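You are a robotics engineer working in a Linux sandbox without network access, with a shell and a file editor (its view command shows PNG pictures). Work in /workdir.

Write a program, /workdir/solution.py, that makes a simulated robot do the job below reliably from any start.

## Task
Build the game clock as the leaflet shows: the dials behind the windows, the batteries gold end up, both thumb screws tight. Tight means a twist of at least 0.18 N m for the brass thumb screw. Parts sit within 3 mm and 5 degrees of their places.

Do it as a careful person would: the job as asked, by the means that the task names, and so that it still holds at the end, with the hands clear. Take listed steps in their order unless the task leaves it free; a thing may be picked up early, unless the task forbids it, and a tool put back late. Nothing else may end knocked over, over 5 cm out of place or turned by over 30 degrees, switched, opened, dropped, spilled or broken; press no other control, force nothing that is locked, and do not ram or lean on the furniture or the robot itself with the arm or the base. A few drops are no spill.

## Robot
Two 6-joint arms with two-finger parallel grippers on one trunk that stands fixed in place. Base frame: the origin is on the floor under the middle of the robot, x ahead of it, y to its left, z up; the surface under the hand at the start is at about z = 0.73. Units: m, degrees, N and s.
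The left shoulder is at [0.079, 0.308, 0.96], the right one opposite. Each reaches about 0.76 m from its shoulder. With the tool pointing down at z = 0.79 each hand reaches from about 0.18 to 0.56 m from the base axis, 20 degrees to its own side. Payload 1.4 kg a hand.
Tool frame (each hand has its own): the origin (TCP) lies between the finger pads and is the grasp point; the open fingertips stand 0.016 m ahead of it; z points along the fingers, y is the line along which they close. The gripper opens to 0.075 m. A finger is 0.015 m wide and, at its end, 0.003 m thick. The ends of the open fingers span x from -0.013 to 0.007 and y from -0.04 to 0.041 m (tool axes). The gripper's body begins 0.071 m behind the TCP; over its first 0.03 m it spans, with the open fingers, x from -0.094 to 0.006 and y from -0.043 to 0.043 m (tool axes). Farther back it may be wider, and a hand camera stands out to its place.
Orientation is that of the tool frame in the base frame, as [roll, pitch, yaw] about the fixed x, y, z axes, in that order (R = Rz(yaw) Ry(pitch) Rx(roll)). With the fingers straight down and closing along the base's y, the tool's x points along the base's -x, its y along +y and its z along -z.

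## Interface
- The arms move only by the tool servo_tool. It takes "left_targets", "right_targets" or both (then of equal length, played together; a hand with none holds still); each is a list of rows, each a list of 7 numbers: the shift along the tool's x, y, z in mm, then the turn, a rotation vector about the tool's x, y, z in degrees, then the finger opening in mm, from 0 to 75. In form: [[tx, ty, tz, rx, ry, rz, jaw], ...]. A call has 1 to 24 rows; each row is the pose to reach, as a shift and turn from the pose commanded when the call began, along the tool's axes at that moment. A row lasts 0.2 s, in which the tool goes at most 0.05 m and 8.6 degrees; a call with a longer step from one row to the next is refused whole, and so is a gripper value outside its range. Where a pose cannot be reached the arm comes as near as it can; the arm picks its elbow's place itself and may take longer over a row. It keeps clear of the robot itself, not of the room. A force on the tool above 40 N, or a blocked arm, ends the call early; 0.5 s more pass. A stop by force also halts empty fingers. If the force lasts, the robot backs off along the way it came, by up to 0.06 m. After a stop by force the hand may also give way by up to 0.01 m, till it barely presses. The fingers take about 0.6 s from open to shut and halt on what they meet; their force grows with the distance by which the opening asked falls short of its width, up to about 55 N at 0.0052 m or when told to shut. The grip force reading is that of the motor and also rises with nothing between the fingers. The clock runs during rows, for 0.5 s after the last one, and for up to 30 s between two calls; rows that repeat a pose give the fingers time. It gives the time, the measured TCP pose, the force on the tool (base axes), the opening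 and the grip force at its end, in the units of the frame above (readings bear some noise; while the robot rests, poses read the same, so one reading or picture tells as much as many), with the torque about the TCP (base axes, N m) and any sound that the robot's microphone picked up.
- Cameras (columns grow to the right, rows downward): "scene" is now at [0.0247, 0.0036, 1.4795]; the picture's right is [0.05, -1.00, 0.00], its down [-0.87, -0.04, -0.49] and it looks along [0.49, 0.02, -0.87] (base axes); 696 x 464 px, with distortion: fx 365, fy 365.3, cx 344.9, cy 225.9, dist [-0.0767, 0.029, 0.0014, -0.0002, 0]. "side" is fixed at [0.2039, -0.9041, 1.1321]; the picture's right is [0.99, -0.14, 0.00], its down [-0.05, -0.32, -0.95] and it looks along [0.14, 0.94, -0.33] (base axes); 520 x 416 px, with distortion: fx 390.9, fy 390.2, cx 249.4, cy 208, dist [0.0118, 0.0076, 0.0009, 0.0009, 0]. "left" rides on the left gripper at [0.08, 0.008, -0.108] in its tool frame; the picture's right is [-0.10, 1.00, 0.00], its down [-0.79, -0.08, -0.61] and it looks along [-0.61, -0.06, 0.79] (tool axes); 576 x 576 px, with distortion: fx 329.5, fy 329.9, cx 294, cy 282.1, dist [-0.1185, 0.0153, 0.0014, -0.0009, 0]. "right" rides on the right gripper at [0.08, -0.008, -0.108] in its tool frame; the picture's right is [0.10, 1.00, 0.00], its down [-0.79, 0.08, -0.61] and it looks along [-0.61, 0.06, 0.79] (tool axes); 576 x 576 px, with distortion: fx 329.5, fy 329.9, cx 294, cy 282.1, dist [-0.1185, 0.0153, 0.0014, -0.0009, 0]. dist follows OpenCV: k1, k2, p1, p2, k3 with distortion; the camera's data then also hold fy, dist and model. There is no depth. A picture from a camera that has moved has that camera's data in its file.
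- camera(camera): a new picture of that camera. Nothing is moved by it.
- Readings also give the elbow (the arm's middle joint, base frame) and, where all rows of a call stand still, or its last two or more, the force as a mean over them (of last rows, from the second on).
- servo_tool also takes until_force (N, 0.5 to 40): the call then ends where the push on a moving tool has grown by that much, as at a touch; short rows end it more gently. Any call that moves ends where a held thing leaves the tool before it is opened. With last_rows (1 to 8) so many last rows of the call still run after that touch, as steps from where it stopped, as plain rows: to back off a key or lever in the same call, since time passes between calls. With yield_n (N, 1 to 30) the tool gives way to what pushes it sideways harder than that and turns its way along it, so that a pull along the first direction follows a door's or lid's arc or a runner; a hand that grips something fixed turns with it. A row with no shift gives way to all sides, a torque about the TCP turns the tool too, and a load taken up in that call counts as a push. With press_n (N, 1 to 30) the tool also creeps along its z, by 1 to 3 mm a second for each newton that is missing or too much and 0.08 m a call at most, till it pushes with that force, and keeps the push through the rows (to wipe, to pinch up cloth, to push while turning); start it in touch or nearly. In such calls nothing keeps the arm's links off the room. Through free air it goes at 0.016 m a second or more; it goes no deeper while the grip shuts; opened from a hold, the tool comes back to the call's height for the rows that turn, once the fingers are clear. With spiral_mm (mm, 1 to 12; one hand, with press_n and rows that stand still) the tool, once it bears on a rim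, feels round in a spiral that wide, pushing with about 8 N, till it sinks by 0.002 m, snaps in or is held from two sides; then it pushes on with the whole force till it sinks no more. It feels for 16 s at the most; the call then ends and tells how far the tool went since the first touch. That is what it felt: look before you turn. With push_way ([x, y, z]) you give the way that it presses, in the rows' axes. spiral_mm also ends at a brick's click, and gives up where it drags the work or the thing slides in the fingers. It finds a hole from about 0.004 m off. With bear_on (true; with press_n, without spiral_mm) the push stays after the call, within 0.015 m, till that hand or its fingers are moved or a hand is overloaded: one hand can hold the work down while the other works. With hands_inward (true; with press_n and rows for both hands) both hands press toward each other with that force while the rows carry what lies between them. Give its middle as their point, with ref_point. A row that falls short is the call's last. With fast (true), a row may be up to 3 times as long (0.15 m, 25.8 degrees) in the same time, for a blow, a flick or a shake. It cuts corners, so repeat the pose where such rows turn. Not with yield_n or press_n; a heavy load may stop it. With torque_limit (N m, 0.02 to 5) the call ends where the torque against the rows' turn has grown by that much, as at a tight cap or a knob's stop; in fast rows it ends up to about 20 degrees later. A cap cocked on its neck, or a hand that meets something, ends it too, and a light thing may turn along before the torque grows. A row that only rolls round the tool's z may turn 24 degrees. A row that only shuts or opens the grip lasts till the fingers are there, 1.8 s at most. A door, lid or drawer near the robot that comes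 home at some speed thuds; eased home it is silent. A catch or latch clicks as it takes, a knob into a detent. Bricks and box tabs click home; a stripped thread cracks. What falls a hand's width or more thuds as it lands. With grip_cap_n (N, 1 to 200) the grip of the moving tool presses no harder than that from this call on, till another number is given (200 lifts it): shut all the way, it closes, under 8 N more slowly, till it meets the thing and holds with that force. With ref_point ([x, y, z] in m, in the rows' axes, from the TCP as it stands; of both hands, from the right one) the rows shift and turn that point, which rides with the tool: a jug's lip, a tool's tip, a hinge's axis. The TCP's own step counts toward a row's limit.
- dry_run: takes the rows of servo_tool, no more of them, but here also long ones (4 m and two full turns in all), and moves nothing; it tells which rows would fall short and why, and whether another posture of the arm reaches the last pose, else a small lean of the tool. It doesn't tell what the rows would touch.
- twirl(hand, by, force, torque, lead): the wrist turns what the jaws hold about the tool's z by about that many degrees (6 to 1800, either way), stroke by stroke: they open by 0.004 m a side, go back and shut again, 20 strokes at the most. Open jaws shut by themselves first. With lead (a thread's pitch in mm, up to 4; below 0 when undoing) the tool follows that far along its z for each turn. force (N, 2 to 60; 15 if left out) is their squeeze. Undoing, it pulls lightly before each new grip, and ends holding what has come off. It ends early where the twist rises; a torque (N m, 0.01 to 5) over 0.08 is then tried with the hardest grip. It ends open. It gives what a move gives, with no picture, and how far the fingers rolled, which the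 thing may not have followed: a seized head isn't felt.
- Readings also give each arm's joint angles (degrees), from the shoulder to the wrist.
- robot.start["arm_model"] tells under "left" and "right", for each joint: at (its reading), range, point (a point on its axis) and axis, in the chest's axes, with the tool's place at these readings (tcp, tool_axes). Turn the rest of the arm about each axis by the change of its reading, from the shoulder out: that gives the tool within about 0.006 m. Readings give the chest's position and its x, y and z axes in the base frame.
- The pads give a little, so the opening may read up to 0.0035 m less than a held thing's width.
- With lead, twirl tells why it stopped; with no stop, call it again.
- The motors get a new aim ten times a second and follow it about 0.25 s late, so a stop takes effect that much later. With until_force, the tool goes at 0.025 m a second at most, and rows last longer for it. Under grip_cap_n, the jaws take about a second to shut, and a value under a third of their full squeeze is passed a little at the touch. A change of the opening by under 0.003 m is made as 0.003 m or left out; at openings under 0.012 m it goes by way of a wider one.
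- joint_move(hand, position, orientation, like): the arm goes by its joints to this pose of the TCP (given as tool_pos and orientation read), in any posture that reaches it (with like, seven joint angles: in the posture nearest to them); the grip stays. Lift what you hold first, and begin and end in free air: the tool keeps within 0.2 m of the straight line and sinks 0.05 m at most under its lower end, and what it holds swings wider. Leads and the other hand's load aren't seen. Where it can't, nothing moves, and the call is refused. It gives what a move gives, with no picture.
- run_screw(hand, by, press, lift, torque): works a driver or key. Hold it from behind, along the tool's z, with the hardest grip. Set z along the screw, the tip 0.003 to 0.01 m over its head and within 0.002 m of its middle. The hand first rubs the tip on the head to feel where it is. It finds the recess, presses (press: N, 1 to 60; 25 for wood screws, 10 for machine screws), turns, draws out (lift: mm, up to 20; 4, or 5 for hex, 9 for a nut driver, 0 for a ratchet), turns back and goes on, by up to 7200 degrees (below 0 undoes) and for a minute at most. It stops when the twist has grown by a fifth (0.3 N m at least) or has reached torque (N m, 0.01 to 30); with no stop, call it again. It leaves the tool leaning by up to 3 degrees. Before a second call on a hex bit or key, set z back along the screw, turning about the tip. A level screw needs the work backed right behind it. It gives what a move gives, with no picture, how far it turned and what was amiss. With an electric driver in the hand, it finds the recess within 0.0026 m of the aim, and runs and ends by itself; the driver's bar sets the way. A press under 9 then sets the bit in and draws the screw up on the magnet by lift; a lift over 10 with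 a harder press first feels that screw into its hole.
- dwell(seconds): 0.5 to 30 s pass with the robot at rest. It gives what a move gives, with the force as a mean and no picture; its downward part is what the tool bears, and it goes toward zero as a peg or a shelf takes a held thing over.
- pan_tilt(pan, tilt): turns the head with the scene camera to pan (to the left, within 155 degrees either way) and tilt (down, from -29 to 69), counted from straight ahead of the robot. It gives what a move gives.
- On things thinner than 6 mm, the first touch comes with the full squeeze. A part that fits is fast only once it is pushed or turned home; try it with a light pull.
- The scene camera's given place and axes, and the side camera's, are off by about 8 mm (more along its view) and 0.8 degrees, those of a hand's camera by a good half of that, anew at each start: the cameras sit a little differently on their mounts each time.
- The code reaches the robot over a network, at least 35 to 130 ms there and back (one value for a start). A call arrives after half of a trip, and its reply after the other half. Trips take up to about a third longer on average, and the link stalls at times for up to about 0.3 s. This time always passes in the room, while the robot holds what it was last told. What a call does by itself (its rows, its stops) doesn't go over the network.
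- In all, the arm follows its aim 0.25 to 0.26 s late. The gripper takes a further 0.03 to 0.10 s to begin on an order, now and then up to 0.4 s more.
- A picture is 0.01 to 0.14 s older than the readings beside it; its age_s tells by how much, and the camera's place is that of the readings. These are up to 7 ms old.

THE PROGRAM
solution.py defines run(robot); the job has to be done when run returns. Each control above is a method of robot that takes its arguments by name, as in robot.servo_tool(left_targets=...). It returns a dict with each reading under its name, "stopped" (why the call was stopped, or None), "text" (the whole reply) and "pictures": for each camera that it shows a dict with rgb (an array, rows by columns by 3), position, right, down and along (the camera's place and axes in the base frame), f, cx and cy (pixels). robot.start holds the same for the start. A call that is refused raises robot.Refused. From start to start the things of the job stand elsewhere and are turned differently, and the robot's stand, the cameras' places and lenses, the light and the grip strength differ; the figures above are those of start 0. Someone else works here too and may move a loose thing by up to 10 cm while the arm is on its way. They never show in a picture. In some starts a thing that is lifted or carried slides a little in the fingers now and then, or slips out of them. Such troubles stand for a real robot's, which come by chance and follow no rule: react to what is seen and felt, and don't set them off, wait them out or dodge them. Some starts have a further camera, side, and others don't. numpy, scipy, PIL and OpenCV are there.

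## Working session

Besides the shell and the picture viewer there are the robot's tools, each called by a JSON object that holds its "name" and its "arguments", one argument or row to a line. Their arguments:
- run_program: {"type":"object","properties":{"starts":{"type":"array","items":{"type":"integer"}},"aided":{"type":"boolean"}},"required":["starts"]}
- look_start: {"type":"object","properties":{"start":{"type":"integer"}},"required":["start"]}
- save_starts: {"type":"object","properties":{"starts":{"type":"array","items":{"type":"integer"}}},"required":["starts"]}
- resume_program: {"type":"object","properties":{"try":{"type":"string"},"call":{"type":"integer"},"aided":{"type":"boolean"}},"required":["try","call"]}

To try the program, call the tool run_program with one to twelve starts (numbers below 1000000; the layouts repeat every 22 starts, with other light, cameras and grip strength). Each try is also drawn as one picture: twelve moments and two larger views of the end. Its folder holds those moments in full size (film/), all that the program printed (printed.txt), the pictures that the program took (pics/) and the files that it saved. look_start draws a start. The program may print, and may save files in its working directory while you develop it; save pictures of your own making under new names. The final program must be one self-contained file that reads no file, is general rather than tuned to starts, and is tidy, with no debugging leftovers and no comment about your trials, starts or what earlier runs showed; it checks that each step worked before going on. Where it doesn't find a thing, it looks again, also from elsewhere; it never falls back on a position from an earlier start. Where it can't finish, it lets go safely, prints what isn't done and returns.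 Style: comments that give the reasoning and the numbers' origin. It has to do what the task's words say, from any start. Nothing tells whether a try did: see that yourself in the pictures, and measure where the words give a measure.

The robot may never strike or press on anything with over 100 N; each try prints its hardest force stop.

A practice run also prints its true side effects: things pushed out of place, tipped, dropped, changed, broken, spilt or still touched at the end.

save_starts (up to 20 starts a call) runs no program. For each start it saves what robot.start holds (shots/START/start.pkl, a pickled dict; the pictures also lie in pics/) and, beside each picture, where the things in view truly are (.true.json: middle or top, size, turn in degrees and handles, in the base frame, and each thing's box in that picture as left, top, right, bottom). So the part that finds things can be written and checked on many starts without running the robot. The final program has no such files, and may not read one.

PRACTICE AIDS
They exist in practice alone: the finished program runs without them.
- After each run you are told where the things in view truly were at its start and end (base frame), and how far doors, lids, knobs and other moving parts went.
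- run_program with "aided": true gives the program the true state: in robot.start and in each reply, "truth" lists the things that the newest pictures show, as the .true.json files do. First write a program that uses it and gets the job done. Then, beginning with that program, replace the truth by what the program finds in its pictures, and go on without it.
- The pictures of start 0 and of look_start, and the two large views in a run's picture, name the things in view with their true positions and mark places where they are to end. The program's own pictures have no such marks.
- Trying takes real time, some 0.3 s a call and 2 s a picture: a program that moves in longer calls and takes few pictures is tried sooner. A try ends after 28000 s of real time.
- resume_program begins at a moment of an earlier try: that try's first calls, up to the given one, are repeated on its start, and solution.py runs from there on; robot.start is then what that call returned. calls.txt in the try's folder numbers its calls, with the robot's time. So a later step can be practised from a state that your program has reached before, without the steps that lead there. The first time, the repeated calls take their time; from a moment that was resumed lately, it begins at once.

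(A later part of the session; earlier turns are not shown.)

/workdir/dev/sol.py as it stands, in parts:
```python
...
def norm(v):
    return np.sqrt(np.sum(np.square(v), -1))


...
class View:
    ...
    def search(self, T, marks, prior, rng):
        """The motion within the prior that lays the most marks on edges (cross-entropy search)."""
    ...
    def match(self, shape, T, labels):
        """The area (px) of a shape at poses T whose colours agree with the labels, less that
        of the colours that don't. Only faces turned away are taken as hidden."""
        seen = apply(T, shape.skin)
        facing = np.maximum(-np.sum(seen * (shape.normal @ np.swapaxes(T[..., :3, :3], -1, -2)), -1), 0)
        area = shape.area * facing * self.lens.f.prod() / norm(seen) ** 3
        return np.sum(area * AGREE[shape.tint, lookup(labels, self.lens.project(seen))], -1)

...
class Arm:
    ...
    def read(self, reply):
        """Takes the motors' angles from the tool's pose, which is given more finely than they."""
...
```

```bash
cd /workdir/dev && sed -n 327,375p ../runs/057_start232/log.txt | cut -c1-170; cat vw.py | head -60; python vw.py 057_start232 101 102 103 105 106 107 2>&1 | cut -c1-200
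```

```text
  anchor [0.9, -0.9, 1.6, -0.2, 0.1, 0.1]
  look 1 False False [-0.0, -0.0, -0.0, 0.0, 0.0, 0.0]
  look 2 True False [-0.3, 0.2, -0.4, 0.0, 0.5, 0.1]
  miss [1.0, 0.2, 0.1, 0.1, 0.1, 0.1]
  width 6.5 of 7.2, 53 N
  hold True False case True [-6.8, 0.1, 6.5, -0.2, 14.8, 0.0]
  anchor [0.5, -0.9, 2.7, 0.3, 0.0, -0.0]
  hold True False case False [-0.4, -0.0, 0.1, 0.0, 1.1, 0.0]
  down [-1.8, -0.4, -1.6, 0.2, 0.0, 0.1]
  put True [0.9, -1.5, -3.1, 0.9, 0.0, 0.3]
== the white plunger (part 9) | call 631 look 172 t 1080 cpu 126
white plunger left cost 1.6 19 tilt 19/55 skew 0 t 1079.8
  look 0 True False [-0.1, -0.3, -0.1, 0.2, -0.0, -0.3]
  look 1 True False [-0.3, -0.4, -0.2, 0.2, -0.1, -0.3]
  look 2 True False [-0.3, -0.4, -0.2, 0.3, -0.1, -0.4]
  miss [-1.7, -4.8, -2.7, 0.9, -0.2, 0.0]
  miss [1.8, 3.9, 2.4, -0.4, 0.1, -0.2]
  miss [2.1, -0.2, 0.1, -0.0, 0.1, 0.1]
  width 22.1 of 23.8, 53 N
  hold True False case False [-0.7, -0.0, -1.1, -0.2, -0.1, 0.0]
  hold False True case True [-0.0, 0.0, 0.0, 0.0, 0.0, -0.0]
  hold False True case True [-0.0, 0.0, 0.0, 0.0, 0.0, -0.0]
  peck 38 mouth 18.7 drop 0.0 [4.4, -5.1, 17.8, -1.0, -1.3, 0.0]
  peck 37 mouth 18.7 drop 0.0 [0.6, -2.5, 16.5, -0.9, -0.6, 0.0]
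  hold False True case False [0.0, 0.0, 0.0, 0.0, 0.0, 0.0]
  peck 36 mouth 18.7 drop 0.0 [0.6, -0.9, 16.3, -0.6, -0.7, 0.0]
  peck 35 mouth 18.7 drop 0.0 [1.0, -0.6, 16.3, -0.8, -1.0, 0.0]
  peck 34 mouth 18.7 drop 0.0 [0.8, 0.2, 15.9, -0.7, -0.9, 0.0]
  peck 33 mouth 18.7 drop 0.0 [0.6, -0.9, 16.3, -0.7, -0.7, 0.0]
  hold False True case False [-0.0, 0.0, 0.0, 0.0, 0.0, 0.0]
  peck 32 mouth 18.7 drop 0.0 [1.0, 0.1, 16.5, -1.2, -1.2, 0.0]
  peck 31 mouth 18.7 drop 0.0 [1.0, -1.1, 16.4, -0.6, -0.8, 0.0]
  peck 30 mouth 18.7 drop 0.0 [1.5, 0.1, 16.4, -0.9, -1.0, 0.0]
  peck 29 mouth 18.7 drop 0.0 [0.5, 1.8, 11.2, -0.4, -1.1, 0.0]
  peck 29 mouth 18.7 drop 0.0 [0.0, 1.6, 0.6, -0.3, -1.1, 0.0]
  hold False True case False [-0.0, 0.0, 0.0, 0.0, 0.0, 0.0]
  depth [0.2, 0.8, 0.2, -0.3, -1.2, 0.0]
  seated False False 2 [-0.0, 0.0, -0.0, 0.0, 0.0, 0.0]
  seated True False 3 [-0.5, -0.3, -0.2, 0.3, -0.4, 0.0]
== tightening screw 1 | call 676 look 183 t 1152 cpu 130
twirl left tilt 0 stroke 150 t 1152.2
  screw False True [0.0, -0.5, -0.6, 0.2, -0.1, 0.0] [-0.5  0.3 -0.8] [-0.2, 0.9, -25.3, -0.4, -0.3, -0.0]
  screw False True [0.0, -0.5, -0.6, 0.2, -0.1, 0.0] [ 0.  -0.  -0.7] [0.1, -0.5, -12.8, 0.1, 0.1, 0.0]
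  screw False True [0.0, -0.5, -1.0, 0.2, -0.1, 0.0] [-0.2 -0.1 -0.7] [0.9, -0.4, 0.2, -0.0, 0.1, 0.2]
  screw False True [0.0, -0.5, -1.5, 0.2, -0.1, 0.0] [ 0.1  0.1 -1.1] [0.7, 0.1, -0.7, 0.3, 0.3, -0.1]
  screw False True [0.0, -0.5, -1.9, 0.2, -0.1, 0.0] [-0.1  0.  -0.2] [1.1, -1.1, 1.2, 0.0, 0.2, 0.0]
  screw False True [-0.0, -0.5, -2.3, 0.2, -0.1, 0.0] [-0.1 -0.1 -1.8] [0.1, -1.5, 0.7, -0.0, 0.1, 0.0]
  screw False True [-0.0, -0.5, -2.7, 0.2, -0.1, 0.0] [-0.1 -0.1 -0.3] [1.0, -0.2, 1.0, 0.0, 0.0, 0.1]
  screw False True [-0.0, -0.5, -3.1, 0.2, -0.1, 0.0] [ 0.1 -0.1 -2.4] [-0.2, 0.8, 1.0, 0.2, 0.1, -0.2]
"""vw.py run idx... : re-digests logged looks from their snapshots. idx may be n or n:x0,y0,size (crop)"""
from rr import *
def looks(run): return [x for x in load(run) if x[0]=='look']
def redo(x,log=True):
    w=World.__new__(World);w.arms,w.things,P,w.pictures,w.case,w.sought=pickle.loads(x[4]);arms,things=w.arms,w.things
    for t in things:
        t.shape=SHAPES[t.kind]
        if not hasattr(t,"speed"): t.speed,t.track=np.zeros(3),None
    w.time=0
    w.P=np.zeros((72+240,)*2);w.P[:len(P),:len(P)]=P;w.ground=Ground(arms);w.rng=np.random.default_rng(0);w.excused=[];w.ground.inside+=1;w.astray=set(os.environ.get('ASTRAY','').split(','))-{''}
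    if log: w.note=lambda arm,view,k,f,tag:f and print('     %s %s sc %.2f sup %.2f ag %.2f sp %.2f sh %.2f st %.1f/%.1f'%(k,tag,f.score,f.support,f.agree,f.spill,f.share,*f.dev),f.motion/np.repeat((MM,DEG),3))
    a=w.arms[x[1]=='right'];p=pic(x[2]);return w,a,w.digest(a,p),p
def tile(ims,n=3):
    ims=ims+[0*ims[0]]*(-len(ims)%n) if len(ims)>n else ims
    return np.vstack([np.hstack(ims[i:i+n]) for i in range(0,len(ims),n)])
if __name__=='__main__':
    L=looks(sys.argv[1]);print(len(L),'looks');ims=[];raw='raw' in sys.argv;quiet='q' in sys.argv
    for s in sys.argv[2:]:
        if s in('raw','q'): continue
        i,*c=s.split(':');print('look',i);w,a,v,p=redo(L[int(i)],not quiet)
        x0,y0,n=map(int,c[0].split(',')) if c else (0,0,576);k=576/n
        im=cv2.resize(bright(p['rgb'],v.exposure),None,fx=k,fy=k,interpolation=cv2.INTER_CUBIC) if raw else draw(w,a,v,p['rgb'],k)
        ims.append(cv2.resize(im[int(y0*k):int(y0*k)+(576 if c else 480),int(x0*k):int(x0*k)+576],(576,576 if c else 480)))
    save('a',tile(ims))
219 looks
look 101
     white plunger old sc 1.00 sup 1.00 ag 0.69 sp 0.00 sh 0.85 st 0.0/0.0 [-0.35  0.19  0.17  0.32 -0.26 -0.  ]
     screw old sc 0.86 sup 0.84 ag 0.90 sp 0.00 sh 1.00 st 0.2/0.1 [-0.04  0.07 -0.48  0.16  0.19  0.07]
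look 102
     closed case old sc 0.98 sup 0.98 ag 0.97 sp 0.00 sh 0.70 st 0.0/0.0 [ 0.64  0.58  0.4   0.04 -0.09  0.16]
     pane holder old sc 0.99 sup 0.99 ag 0.94 sp 0.00 sh 0.73 st 0.0/0.0 [ 1.11  1.68 -0.73  0.11  0.02  0.24]
     white plunger old sc 0.46 sup 0.46 ag 0.83 sp 0.01 sh 0.85 st 0.0/0.0 [ 0.13  0.24  0.01  0.33 -0.22 -0.  ]
     black plunger old sc 0.95 sup 0.95 ag 0.91 sp 0.00 sh 0.90 st 0.0/0.0 [-0.76  0.53  2.08 -0.56  0.19 -0.01]
     screw old sc 0.89 sup 0.78 ag 0.60 sp 0.00 sh 1.00 st 0.7/0.0 [-0.24 -0.52 -1.09  0.03  0.11 -0.05]
     closed case old sc 0.98 sup 0.98 ag 0.97 sp 0.00 sh 0.70 st 0.0/0.0 [ 0.38  0.62  0.29  0.04 -0.04  0.06]
     pane holder old sc 0.99 sup 0.99 ag 0.98 sp 0.00 sh 0.72 st 0.0/0.0 [ 0.25  1.25 -1.12  0.1   0.15  0.2 ]
     white plunger old sc 0.46 sup 0.46 ag 0.83 sp 0.01 sh 0.85 st 0.0/0.0 [ 0.16  0.23 -0.    0.33 -0.24 -0.  ]
     white plunger old sc 0.55 sup 0.55 ag 0.86 sp 0.00 sh 0.85 st 0.0/0.0 [ 2.66  0.25  0.24  0.35 -3.9  -0.01]
     white plunger old sc 0.58 sup 0.58 ag 0.82 sp 0.02 sh 0.87 st 0.0/0.0 [ 10.76   0.3    0.16   0.43 -16.17  -0.02]
     white plunger old sc 0.55 sup 0.55 ag 0.84 sp 0.01 sh 0.85 st 0.0/0.0 [-7.33  0.25  1.55  0.35 13.42  0.01]
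     white plunger old sc 0.24 sup 0.24 ag 0.56 sp 0.14 sh 0.89 st 0.0/0.0 [ 5.51  0.34 -5.31  0.22 -5.03 -0.03]
     white plunger old sc 0.33 sup 0.33 ag 0.80 sp 0.01 sh 0.82 st 0.0/0.0 [-9.98 -0.05  4.98 -0.08 17.86 -0.  ]
     white plunger old sc 0.58 sup 0.58 ag 0.72 sp 0.02 sh 0.84 st 0.0/0.0 [-3.57  0.07 -2.1   0.36  4.39  0.01]
     white plunger old sc 0.12 sup 0.12 ag 0.84 sp 0.01 sh 0.83 st 0.0/0.0 [ 0.31  0.    0.64 -0.   -0.01 -0.  ]
     white plunger old sc 0.54 sup 0.44 ag 0.70 sp 0.02 sh 0.84 st 0.7/0.0 [ 1.55 -0.02 -0.9   0.15 -1.8   0.01]
     white plunger old sc 0.15 sup 0.42 ag 0.87 sp 0.02 sh 0.83 st 0.0/0.7 [ 1.87 -0.01 -0.04 -0.01 -0.18  0.  ]
look 103
     closed case old sc 0.97 sup 0.97 ag 0.94 sp 0.01 sh 0.70 st 0.0/0.0 [-0.56 -0.37  0.12 -0.03 -0.   -0.09]
     pane holder old sc 0.99 sup 0.99 ag 0.97 sp 0.00 sh 0.59 st 0.0/0.0 [-0.87  0.45 -1.01  0.09  0.11 -0.06]
     holder old sc 1.00 sup 1.00 ag 1.00 sp 0.00 sh 0.04 st 0.0/0.0 [-0.11  0.42 -0.19  0.09 -0.02 -0.11]
     white plunger old sc 0.60 sup 0.60 ag 0.75 sp 0.04 sh 0.85 st 0.0/0.0 [-0.37  0.03  0.14  0.04  0.15 -0.  ]
     black plunger old sc 0.94 sup 0.94 ag 0.90 sp 0.00 sh 0.88 st 0.0/0.0 [-0.99 -0.57  0.33 -0.55  0.18 -0.12]
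     screw old sc 0.97 sup 0.88 ag 0.54 sp 0.00 sh 1.00 st 0.6/0.0 [-0.28 -0.57 -0.31  0.01  0.07 -0.05]
     closed case old sc 0.96 sup 0.96 ag 0.94 sp 0.01 sh 0.70 st 0.0/0.0 [ 0.26  0.25  0.21  0.03 -0.09 -0.02]
     pane holder old sc 0.98 sup 0.98 ag 0.97 sp 0.00 sh 0.61 st 0.0/0.0 [ 0.12  0.63 -0.64  0.05  0.09  0.1 ]
     holder old sc 0.85 sup 0.85 ag 1.00 sp 0.00 sh 0.04 st 0.0/0.0 [ 0.17  0.1   0.11  0.02 -0.04 -0.05]
     white plunger old sc 0.61 sup 0.61 ag 0.76 sp 0.04 sh 0.85 st 0.0/0.0 [-0.17  0.01  0.16  0.02 -0.13  0.  ]
     white plunger old sc 0.64 sup 0.64 ag 0.80 sp 0.04 sh 0.85 st 0.0/0.0 [ 1.04  0.07  1.37  0.02 -4.28 -0.01]
     white plunger old sc 0.93 sup 0.93 ag 0.72 sp 0.08 sh 0.85 st 0.0/0.0 [ 5.05  0.1  -0.81  0.07 -9.91 -0.01]
     white plunger old sc 0.58 sup 0.58 ag 0.79 sp 0.04 sh 0.83 st 0.0/0.0 [-9.03  0.07  3.65 -0.03 13.15 -0.01]
     white plunger old sc 0.46 sup 0.46 ag 0.58 sp 0.15 sh 0.88 st 0.0/0.0 [  9.45   0.19  -3.57   0.05 -10.44  -0.01]
     white plunger old sc 0.42 sup 0.42 ag 0.86 sp 0.02 sh 0.84 st 0.0/0.0 [ 2.49 -0.09 -2.96 -0.1   1.68  0.  ]
     white plunger old sc 0.72 sup 0.72 ag 0.67 sp 0.02 sh 0.83 st 0.0/0.0 [-5.71  0.13 -2.46  0.44  5.55  0.01]
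     white plunger old sc 0.52 sup 0.52 ag 0.87 sp 0.03 sh 0.82 st 0.0/0.0 [ 1.46 -0.01  3.07  0.06 -2.28  0.  ]
     white plunger old sc 0.81 sup 0.72 ag 0.67 sp 0.01 sh 0.85 st 0.6/0.0 [ 3.72  0.05 -1.89  0.32 -7.1  -0.  ]
     white plunger old sc 0.30 sup 0.56 ag 0.90 sp 0.04 sh 0.82 st 0.0/0.7 [ 1.23 -0.01  1.38  0.    1.42  0.  ]
look 105
     closed case old sc 0.93 sup 0.93 ag 0.97 sp 0.00 sh 0.70 st 0.0/0.0 [ 1.11  0.53  0.22  0.04 -0.2   0.09]
     pane holder old sc 0.94 sup 0.94 ag 0.93 sp 0.03 sh 0.26 st 0.0/0.0 [ 0.79  0.92 -0.33  0.07 -0.04  0.11]
     holder old sc 1.00 sup 1.00 ag 1.00 sp 0.00 sh 0.07 st 0.0/0.0 [-0.02  0.3  -0.14  0.03  0.02  0.03]
     black plunger old sc 0.87 sup 0.87 ag 0.92 sp 0.00 sh 0.86 st 0.0/0.0 [ 0.92  0.17  0.41 -0.32 -0.24  0.42]
     screw old sc 0.92 sup 0.80 ag 0.67 sp 0.01 sh 0.96 st 0.8/0.0 [-0.3  -0.61  0.3   0.04 -0.01 -0.08]
     closed case old sc 0.94 sup 0.94 ag 0.97 sp 0.01 sh 0.70 st 0.0/0.0 [ 0.    0.04 -0.17 -0.03 -0.01  0.05]
     pane holder old sc 0.97 sup 0.97 ag 0.98 sp 0.00 sh 0.24 st 0.0/0.0 [-0.1   0.79 -1.27  0.09  0.24  0.12]
     holder old sc 1.00 sup 1.00 ag 1.00 sp 0.00 sh 0.10 st 0.0/0.0 [-0.13  0.57 -0.23  0.04  0.05  0.06]
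look 106
     closed case old sc 0.95 sup 0.95 ag 0.96 sp 0.01 sh 0.70 st 0.0/0.0 [ 0.27  1.01 -0.23  0.11 -0.07  0.07]
     pane holder old sc 0.96 sup 0.96 ag 0.95 sp 0.01 sh 0.21 st 0.0/0.0 [ 0.45  1.75 -1.43  0.21  0.01  0.1 ]
     holder old sc 1.00 sup 1.00 ag 1.00 sp 0.00 sh 0.06 st 0.0/0.0 [ 0.07  1.15 -0.47  0.15  0.    0.04]
     black plunger old sc 0.88 sup 0.88 ag 0.91 sp 0.00 sh 0.84 st 0.0/0.0 [ 0.44  0.4  -0.09 -0.27 -0.15 -1.35]
     screw old sc 0.89 sup 0.77 ag 0.60 sp 0.01 sh 0.77 st 0.8/0.0 [-0.42 -0.55 -0.71  0.01  0.05 -0.09]
     closed case old sc 0.94 sup 0.94 ag 0.97 sp 0.01 sh 0.70 st 0.0/0.0 [ 0.01  0.05 -0.22 -0.01 -0.01  0.12]
     pane holder old sc 0.98 sup 0.98 ag 0.99 sp 0.00 sh 0.20 st 0.0/0.0 [-0.26  1.06 -1.22  0.09  0.22  0.12]
     holder old sc 1.00 sup 1.00 ag 1.00 sp 0.00 sh 0.06 st 0.0/0.0 [-0.08  0.48 -0.14  0.03  0.02  0.02]
look 107
     closed case old sc 0.88 sup 0.88 ag 0.95 sp 0.02 sh 0.70 st 0.0/0.0 [-1.5  -0.69 -0.35  0.02  0.15 -0.21]
     pane holder old sc 0.98 sup 0.98 ag 0.97 sp 0.00 sh 0.19 st 0.0/0.0 [-2.35 -0.05 -1.74  0.13  0.24 -0.23]
     holder old sc 1.00 sup 1.00 ag 1.00 sp 0.00 sh 0.09 st 0.0/0.0 [ 0.18  0.66 -0.2   0.12 -0.06 -0.08]
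     black plunger old sc 0.87 sup 0.87 ag 0.90 sp 0.01 sh 0.82 st 0.0/0.0 [-2.07 -0.58  0.11 -0.18  0.13  0.02]
     screw old sc 0.65 sup 0.73 ag 0.35 sp 0.00 sh 0.34 st 0.8/0.0 [-0.41 -0.74  0.51 -0.04 -0.07 -0.11]
     closed case old sc 0.88 sup 0.88 ag 0.95 sp 0.02 sh 0.70 st 0.0/0.0 [ 0.12  0.12 -0.2   0.04 -0.03 -0.01]
     pane holder old sc 0.98 sup 0.98 ag 1.00 sp 0.00 sh 0.20 st 0.0/0.0 [-0.73  0.41 -0.94  0.07  0.17 -0.02]
     holder old sc 1.00 sup 1.00 ag 1.00 sp 0.00 sh 0.09 st 0.0/0.0 [ 0.03  0.22 -0.01  0.03 -0.02 -0.03]
     screw old sc 0.69 sup 0.73 ag 0.39 sp 0.00 sh 0.34 st 0.8/0.0 [-0.22 -0.4   0.34 -0.04 -0.05 -0.06]
```

View /workdir/v/a.png

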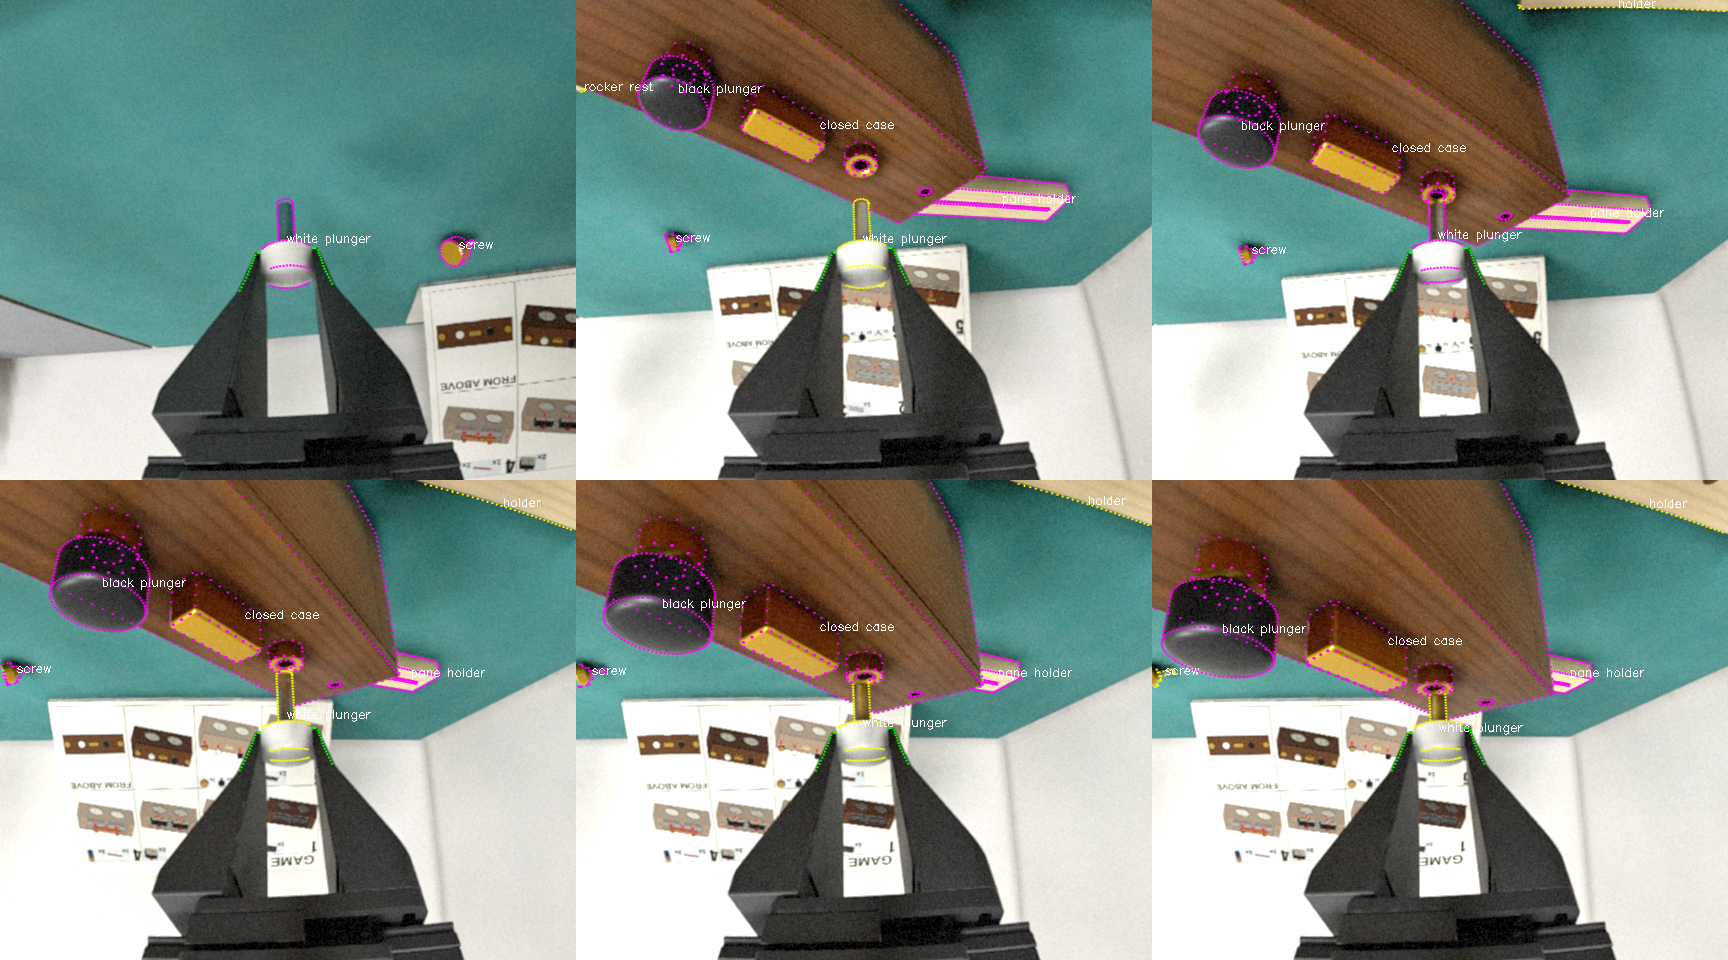

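```bash
cd /workdir/dev && cat > st5.py <<'EOF'
import glob,re,ast,numpy as np
for f in sorted(sum((glob.glob(f'/workdir/runs/{r}_*/log.txt') for r in ('048','053','054','055','057')),[])):
    txt=open(f).read();blocks=txt.split('\n== ')
    for b in blocks:
        L=b.split('\n')
        if 'pane' in L[0] or len(L)<2 or L[1].startswith(('case','pane')): continue
        seq='';big=False
        for l in L[1:]:
            m=re.match(r'  hold (\w+) (\w+) case (\w+) (\[.*\])',l)
            if m:
                g=np.array(ast.literal_eval(m[4]))
                if abs(g[4])>4.5 or np.linalg.norm(g[:3])>4.5: big=True;seq+=' [%.0f,%.0f,%.0f°]'%(g[0],g[2],g[4])
                else: seq+=' h' if m[1]=='True' else ' -'
            elif l.startswith('  peck'): seq+='p'
            elif l.startswith('  width'): seq+=' G'
            elif l.startswith('  down'): seq+=' down'
            elif l.startswith('  seated'): seq+=' S'+l.split()[1][0]
            elif l.startswith('Trouble'): seq+=' T:'+l[9:50]
        if big: print(f.split('/')[-2][:3],f.split('/')[-2][9:],re.search(r'look (\d+)',L[0])[1],L[1].split(' cost')[0],'|',seq)
EOF
python st5.py
```

```text
048 196 37 movement left |  [3,-6,-2°] h h -pppp - SF ST
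048 196 96 top right |  G h [0,-6,1°] down
048 197 109 screw left |  G h [-1,1,-5°] -p - SF ST
048 199 122 screw right |  G [7,-0,3°] h h -pp - SF ST
048 200 43 movement left |  G h [0,-4,-0°] hppppp - SF ST
048 200 58 movement left |  G h [0,-4,-0°] hpp hpppp - SF ST
048 200 116 screw left |  G h h hpp hpp [-6,2,10°]p h ST
048 200 125 screw right |  G h - [2,-1,5°]pp hpppp hpppp hpppp hpppp hpppp hpppp hpppp hpppp hpppp hpp T:the screw does not go in.
048 201 52 movement right |  G h [0,-5,-0°] down
048 201 165 screw left |  [-6,1,2°] down
048 203 104 black plunger left |  G [-3,-1,7°] h hpp hpppp hpppp hpppp hpppp hpppp hpppp hpppp hpppp hpppp hpp T:the black plunger does not go in.
048 203 160 screw left |  G h [1,0,-5°] hp - ST
053 206 36 movement left |  G h [-0,-4,0°] [-0,0,0°]ppppp - SF ST
053 206 107 screw right |  G h - hpp hpppp [-3,-0,11°]pppp hpppp hpppp [-6,2,-1°]p h ST
053 207 117 white plunger right |  G [-24,13,54°] T:a place is out of the right arm's reach.
053 209 129 black plunger left |  G [3,5,-3°] h down
053 210 113 screw left |  G [-5,-1,7°] h hpp hpppp -pppp [25,9,-54°] T:the screw does not go in.
053 210 123 screw left |  [-0,4,5°] down
053 210 131 screw left |  G h - -pp -pp [-10,5,12°]p -p [-17,14,54°] T:the screw does not go in.
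053 210 142 screw left |  [5,-2,6°] down
053 212 131 screw right |  G h [-5,2,3°] -pp -pp - SF ST
053 213 128 screw right |  G h [-5,-3,4°] down
053 214 47 movement left |  G h h [-0,4,0°]pppp - ST
053 216 47 movement right |  G h [-0,-4,0°] hpppp - SF ST
053 217 122 black plunger left |  G [-10,-0,3°] h hppp hpppp hpppp hpppp hpppp hpppp hpppp hpppp hpppp hpppp hp T:the black plunger does not go in.
053 217 185 screw right |  G h [-5,2,2°] -pp h ST
054 221 153 screw right |  [-5,0,3°] down
054 222 108 screw left |  G h h [-5,2,3°]ppp hp h ST
054 222 117 screw right |  G h - -p [-6,2,2°] ST
054 223 135 screw left |  G h [6,-2,5°] - T:the case is not where it was.
054 225 129 black plunger right |  G h h hpp [7,2,-5°] T:the black plunger does not go in.
054 225 154 screw right |  G h [-3,0,7°] -p - ST
054 226 78 rocker left |  G h [3,4,-7°] h hpppp hp h ST
054 228 108 screw left |  G [3,-0,-6°] - hp - ST
055 224 32 movement left |  G h [0,-3,-0°] hpppp - ST
057 230 79 top right |  G h [0,-7,-0°] h hp h ST
057 232 98 white plunger left |  G h - [-6,-1,11°] T:the case has moved, or the white plunger 
057 232 112 white plunger left |  G [-3,-1,5°] h down
057 232 117 white plunger left |  G [5,-0,-4°] - [-14,0,14°] T:the case has moved, or the white plunger 
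057 232 162   anchor [-1.5, -3.1, -1.5, 0.5, -0.2, 0.0] |  G [-7,6,15°] h down
057 233 113 screw right |  G [4,0,-6°] h -pp - ST
057 236 92 top right |  [-0,-7,0°] h h hp h ST
057 237 78 top right |  G h [0,-5,-0°] hp h ST
057 237 114 screw left |  G [4,-2,6°] - - T:the case is not where it was.
057 239 132 screw right |  G h - [-5,1,3°]p - ST
057 240 28 movement left |  G h - h [-9,-0,8°] T:the case has moved, or the movement in th
057 240 35 movement left |  - [9,3,-8°] h T:the case has moved, or the movement in th
```

```bash
cd /workdir && cat src/55_ground.py && sed -n 1,215p src/40_vision.py
```

```text
class Ground:
    """A map of the table in 1 cm cells: where its top was seen, and where something unknown."""
    CELL, CORNER, SIZE = 0.01, np.array([-0.2, -1.2]), (140, 240)

    def __init__(self, arms):
        cells = self.CORNER + grid(*map(np.arange, self.SIZE)) * self.CELL
        self.points = np.c_[cells, np.full(len(cells), TABLE)]
        self.reach = np.min([norm(cells - arm.base[:2, 3]) for arm in arms], 0).reshape(self.SIZE)
        self.bare, self.strange, self.under = np.zeros((3, *self.SIZE), np.uint8)
        # Where the arms stand at the start, and round their feet, there is no wall.
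        self.stood = np.zeros(self.SIZE, bool)
        for arm in arms:
            for centre, radius in [*zip(*arm_spheres(arm.frames())), (arm.base[:3, 3], 0.15),
                                   (arm.camera()[:3, 3], 0.02), (arm.tool()[:3, 3], 0.04)]:
                self.stood |= (norm(cells - centre[:2]) < radius + 0.02).reshape(self.SIZE)
        self.settle()

    def record(self, labels, lens, camera, things):
        """labels: a picture's, with the known things blanked. things: those just seen."""
        seen = apply(inv(camera), self.points)
        label = np.where(norm(seen) < 0.8, lookup(labels, lens.project(seen)), UNSEEN).reshape(self.SIZE)
        self.bare |= label == COLOURS.index("table")
        self.strange += (label != COLOURS.index("table")) & (label != UNSEEN) & (self.strange < 2)
        for thing in things:
            cells = (apply(thing.pose(), thing.shape.body)[:, 1::-1] - self.CORNER[::-1]) / self.CELL
            cv2.fillConvexPoly(self.under, cv2.convexHull(cells.round().astype(np.int32)), 1)
        self.settle()

    def settle(self):
        """Works out how far each cell lies inside the table, from walls and from the unknown.

        A room is convex, so there is no wall within the hull of all that is known to be free.
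        The leaflet stands behind the parts, 0.3 m high. So beyond the near half metre, a low
        hand keeps to where table or a part was seen, or to gaps in that under 9 cm wide.
        """
        def hull(mask):
            filled = np.zeros(self.SIZE, np.uint8)
            if mask.any():
                cv2.fillConvexPoly(filled, cv2.convexHull(cv2.findNonZero(mask)), 1)
            return filled

        def opened(mask, size):
            return cv2.morphologyEx(mask.astype(np.uint8), cv2.MORPH_OPEN, np.ones((size, size)))

        top, unknown = hull(opened(self.bare, 3)), 1 - (self.bare | self.under)
        tall = cv2.dilate(opened(unknown, 9), np.ones((5, 5))) & unknown & (self.reach > 0.52)
        self.inside, self.room, self.free, self.apart = (
            cv2.distanceTransform(a, cv2.DIST_L2, 5) * self.CELL - self.CELL
            for a in (top, hull(top | self.stood), 1 - tall, 1 - opened(unknown, 3)))

    def at(self, layer, points):
        cells = np.nan_to_num(points[..., :2] - self.CORNER) / self.CELL
        return map_coordinates(layer, cells.reshape(-1, 2).T, order=1, mode="nearest").reshape(cells.shape[:-1])
# --------------------------------------------------------------------------------- vision

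# Edges are sought in these mixtures of R, G and B; brightness counts little, since shadows
# change it too.
MIX = np.array([[1, -0.5, -0.5], [0, 0.87, -0.87], [0.2, 0.2, 0.2]], np.float32)
PAINT_MIX = np.array(list(PAINT.values())) @ MIX.T

# Typical looks of each colour in light, in shade and (brass) when it mirrors the table:
# log(R / G), log(B / G) and log(G / the table's G), each channel raised by 8 against noise.
LOOKS = {"table": ((-0.75, 0, 0), (-0.5, 0, 0.3), (-0.75, -0.03, -0.7), (-0.38, 0, 0.3)),
         "wood": ((0.5, -0.5, -0.6), (0.33, -0.3, -0.3), (0.5, -0.35, -1.3), (0.25, -0.3, -1.0)),
         "pine": ((0.08, -0.25, 0.6), (0.05, -0.35, -0.1), (0.05, -0.18, 0.7)),
         "brass": ((0.25, -1.2, 0.2), (0.2, -0.7, 0.5), (0.1, -1.2, -0.6), (-0.25, -0.9, -0.8),
                   (0.45, -0.95, -1.15)),
         "orange": ((0.75, -1.0, -0.2), (0.62, -0.55, 0.1)),
         "red": ((1.25, -0.05, -0.7), (0.8, 0, -0.2)),
         "blue": ((-0.8, 0.8, -0.8), (-0.6, 0.5, -1.1)),
         "dark": ((0, 0.05, -0.9), (0, 0, -1.7), (-0.25, 0, -1.3), (-0.05, 0.03, -0.25)),
         "white": ((0, 0, 0.8), (-0.08, 0, 0.45), (0, 0.02, 0.25))}


def colour_table():
    """The nearest look for each cell of a grid over the three logarithms (16 steps a unit)."""
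    looks = np.array(sum(LOOKS.values(), ()))
    names = np.array([COLOURS.index(name) for name in LOOKS for _ in LOOKS[name]], np.uint8)
    ticks = np.arange(-40, 40) / 16
    return np.array([names[norm((grid([red], ticks, ticks)[:, None] - looks) * (1, 1, 0.3)).argmin(1)]
                     for red in ticks]).reshape(80, 80, 80)


def agreement():
    """What a label (column) says for a surface of a colour (row): 1 for it, below 0 against."""
    table = np.full((len(COLOURS), UNSEEN + 1), -1.0, np.float32)
    table[:, COLOURS.index("table")], table[:, UNSEEN] = -1.5, 0
    np.fill_diagonal(table, 1)
    mistakes = {"wood": dict(dark=0, orange=0.3, brass=0, pine=-0.3), "pine": dict(white=0.3),
                "white": dict(pine=0, dark=-0.3), "orange": dict(wood=0, brass=0.3),
                "brass": dict(wood=0, pine=0, dark=0, orange=0.25), "blue": dict(dark=0),
                "dark": dict(wood=-0.3, table=-0.5), "hole": dict(dark=1, wood=0),
                "thread": dict(white=2, dark=1, pine=1, brass=0)}
    for colour, labels in mistakes.items():
        table[COLOURS.index(colour), [COLOURS.index(label) for label in labels]] = list(labels.values())
    table[[COLOURS.index(colour) for colour in ("steel", "glass", "slot", "bezel", "stem")]] = 0
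    # A polished stem mirrors the table when it stands, and the ceiling when it lies.
    table[COLOURS.index("stem"), [COLOURS.index(label) for label in ("white", "dark", "pine")]] = 1, 0.4, 0.4
    return table


LABELS, AGREE = colour_table(), agreement()


class Lens:
    """A camera's optics, and what its pictures have told of its colour cast and exposure."""
    casts, exposure = (), PAINT["table"][1]

    def __init__(self, picture):
        self.f = np.array([picture["f"], picture["fy"]])
        self.centre = np.array([picture["cx"], picture["cy"]])
        self.dist = np.array(picture["dist"], float)
        self.size = np.array(picture["rgb"].shape[1::-1])

    def project(self, points):
        """Pixels of points in the camera's axes; those behind it land far outside."""
        depth = np.maximum(points[..., 2], 5 * MM)
        x, y = points[..., 0] / depth, points[..., 1] / depth
        k1, k2, p1, p2, k3 = self.dist
        r = np.minimum(x * x + y * y, 4)
        gain = 1 + r * (k1 + r * (k2 + r * k3))
        seen = np.stack([x * gain + 2 * p1 * x * y + p2 * (r + 2 * x * x),
                         y * gain + 2 * p2 * x * y + p1 * (r + 2 * y * y)], -1)
        return np.where(depth[..., None] > 5 * MM, np.clip(seen, -3, 3), -3) * self.f + self.centre

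    def rays(self, pixels):
        K = np.array([[self.f[0], 0, self.centre[0]], [0, self.f[1], self.centre[1]], Z])
        flat = cv2.undistortPointsIter(np.asarray(pixels, float).reshape(-1, 1, 2), K, self.dist,
                                       None, None, (cv2.TERM_CRITERIA_COUNT, 15, 0))
        return np.c_[flat[:, 0], np.ones(len(flat))]


def lookup(image, pixels):
    """An image's values at pixels; its border stands for everything outside."""
    u = np.clip(pixels[..., 0] + 0.5, 0, image.shape[1] - 1).astype(int)
    v = np.clip(pixels[..., 1] + 0.5, 0, image.shape[0] - 1).astype(int)
    return image[v, u]


def cast(scene, rays):
    """Casts camera rays at (shape, pose) pairs; what they miss is taken for table."""
    depth, colour, face = np.full(len(rays), 9.0), np.zeros(len(rays), int), np.zeros(len(rays), int)
    ways = unit(rays)
    for shape, T in scene:
        middle = apply(T, shape.middle)
        near = np.flatnonzero(norm(middle - ways * (ways @ middle)[:, None]) < shape.radius)
        if len(near):
            found = shape.cast(inv(T)[:3, 3], rays[near] @ T[:3, :3])
            first = found[0] < depth[near]
            depth[near[first]], colour[near[first]], face[near[first]] = (a[first] for a in found)
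    return depth, colour, face


class View:
    """One picture, with its colours sorted out and the robot's own hand masked."""

    def __init__(self, picture, lens):
        self.lens = lens
        rgb = cv2.GaussianBlur(picture["rgb"].astype(np.float32), (0, 0), 0.7)
        # The grey gripper body fills the bottom middle of every picture: the white reference.
        height, width = rgb.shape[:2]
        grey = rgb[-height // 10:, 2 * width // 5:3 * width // 5].mean((0, 1))
        lens.casts += (grey / grey[1],)
        rgb /= np.median(lens.casts, 0)
        log = np.log(rgb + 8)
        red, blue = log[..., 0] - log[..., 1], log[..., 2] - log[..., 1]
        teal = rgb[::4, ::4, 1][(red[::4, ::4] < -0.45) & (np.abs(blue[::4, ::4]) < 0.2)]
        if len(teal) > 800:
            lens.exposure = float(np.median(teal))
        self.exposure = lens.exposure  # DEV
        self.features = rgb @ MIX.T * np.float32(PAINT["table"][1] / lens.exposure)
        cells = (np.clip(a * 16 + 40.5, 0, 79).astype(np.uint8)
                 for a in (red, blue, log[..., 1] - np.float32(np.log(lens.exposure + 8))))
        self.light = cv2.dilate(self.features[..., 2], np.ones((5, 5)))
        self.colours = LABELS[tuple(cells)]
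        self.labels = self.colours

    def hide(self, mask):
        self.labels = np.where(mask, np.uint8(UNSEEN), self.colours)

    def marks(self, shape, T, others):
        """The edges of a shape at pose T that should show, among the other things.

        Returns points on them, the direction across each and the step of colour that way. A
        crease within one colour has a step of unknown sign, and so has mirroring steel.
        """
        pixel = norm(apply(T, shape.middle)) / self.lens.f[0]
        piece, spot, way = shape.edges(inv(T)[:3, 3], pixel * np.clip(shape.radius / pixel / 25, 3, 8))
        points = shape.place(piece, spot)
        seen = apply(T, points)
        keep = lookup(self.labels, self.lens.project(seen)) != UNSEEN
        if (rim := shape.end_rim(inv(T)[:3, 3])) is not None:
            keep &= np.abs(points[:, 2] - rim[2]) < 1.5 * MM
        keep = np.flatnonzero(keep)
        seen = seen[keep]
        across = unit(np.cross(seen, way[keep] @ T[:3, :3].T))
        ray, aside = seen / seen[:, 2:], across * 1.3 / self.lens.f[0]
        found = cast([(shape, T)] + others, np.vstack([ray, ray - aside, ray + aside]))
        depth, colour, face = (a.reshape(3, -1) for a in found)
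        # Where no table shows behind a thing, it is mostly a light wall, the leaflet or deep shade.
        beyond, bare = self.lens.project(np.array([ray - 4 * aside, ray + 4 * aside])), depth[1:] >= 9
        colour[1:][bare & (lookup(self.colours, beyond) == COLOURS.index("white"))] = COLOURS.index("white")
        colour[1:][bare & (lookup(self.features[..., 2], beyond) < 15)] = COLOURS.index("dark")
        plain = colour[1] == colour[2]
        shows = ~plain | (face[1] != face[2]) | (np.abs(depth[1] - depth[2]) > 8 * MM)
        shows &= depth[0] > seen[:, 2] - 0.6 * MM
        step = PAINT_MIX[colour[2]] - PAINT_MIX[colour[1]] * ~plain[:, None]
        plain |= np.isin(colour[1:], (COLOURS.index("steel"), COLOURS.index("stem"))).any(0)
        points, across = points[keep], across @ T[:3, :3]
        if shape in DOMED:
            # With a rounding of 2 to 3 mm, half of that is gone 17 degrees from side-on.
            points[:, 2] += DOME * across[:, 2] ** 16 * (points[:, 2] > shape.high[2] - MM / 10) * ~plain
        return points[shows], across[shows], step[shows], plain[shows]

    def slopes(self, T, points, across):
        """Where marks fall, their normals there, and how far a small motion moves them."""
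        seen = apply(T, points)
        pixels = self.lens.project(seen)
        by_axis = (self.lens.project(seen[:, None] + T[:3, :3].T * 1e-5) - pixels[:, None]) / 1e-5
        along = np.einsum("nk,nkp->np", np.cross(across, seen @ T[:3, :3]), by_axis)
        normals = unit(along[:, ::-1] * (1, -1))
        normals *= np.sign(np.einsum("nk,nkp,np->n", across, by_axis, normals))[:, None]
        slope = np.einsum("nkp,np->nk", by_axis, normals)
        return pixels, normals, np.c_[slope, np.cross(points, slope)]

    def crossings(self, pixels, normals, step, plain, reach):
        """Edges of the right colour step along each normal: offsets and strengths (0 to 1)."""
        offsets = np.arange(-reach - 1.5, reach + 1.6, 0.5)
        profile = 0
        for aside in (-1.2, 0, 1.2):
            at = (pixels + aside * normals[:, ::-1] * (1, -1))[:, None] + offsets[:, None] * normals[:, None]
            profile = profile + cv2.remap(self.features, at.astype(np.float32), None, cv2.INTER_LINEAR,
                                          borderMode=cv2.BORDER_REPLICATE) / 3
        rise = np.einsum("nsk,nk->ns", profile[:, 4:] - profile[:, :-4], unit(step))
        rise[plain] = np.abs(rise[plain])
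        before, here, after = rise[:, :-2], rise[:, 1:-1], rise[:, 2:]
        # Steps under 2 are grain; a third of the expected step counts in full.
        full = np.clip(norm(step) / 3, 6, 18)[:, None]
        strength = np.clip((here - 2) / full, 0, 1) * (here >= before) * (here > after)
        fine = 0.25 * np.clip((before - after) / np.minimum(before - 2 * here + after, -1e-6), -1, 1)
        return offsets[3:-3] + fine, strength

    def search(self, T, marks, prior, rng):
        """The motion within the prior that lays the most marks on edges (cross-entropy search)."""
        points, across, step, plain = (m[::len(m) // 200 + 1] for m in marks)
        pixels, normals, J = self.slopes(T, points, across)
        doubt = np.sqrt(np.einsum("ni,ij,nj->n", J, prior, J).mean())
        if doubt < 0.6:
            return np.zeros(6)
        reach = int(min(3.5 * doubt + 2, 45))
        strength = self.crossings(pixels, normals, step, plain, reach)[1] * np.where(plain, 0.4, 1)[:, None]
        root = np.linalg.cholesky(prior)
        J, mean, scatter = J @ root, np.zeros(6), np.eye(6) * 1.5
        for _ in range(6):
            blur = max(0.35 * np.sqrt(np.einsum("ni,ij,nj->n", J, scatter, J).mean()), 0.7)
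            bell = np.exp(-0.5 * (np.arange(-int(6 * blur), int(6 * blur) + 1) / (2 * blur)) ** 2)
            near = np.minimum(cv2.filter2D(strength, -1, bell[None], borderType=cv2.BORDER_CONSTANT), 1)
            tries = np.vstack([mean, rng.multivariate_normal(mean, scatter, 400)])
            column = np.clip((tries @ J.T + reach) * 2 + 0.5, 0, near.shape[1] - 1).astype(int)
            score = 60 * near[np.arange(len(J)), column].mean(1) - 0.5 * norm(tries) ** 2
            best = tries[np.argsort(-score)[:24]]
            mean, scatter = best[:8].mean(0), np.cov(best.T) + 0.05 * scatter
        return root @ mean

    def align(self, marker, T, prior, rng):
        """Fits a pose near T (with this covariance) to the edges that marker(pose) names.

        Returns the motion from T, the edges' information on it (matrix, vector), the share of
```

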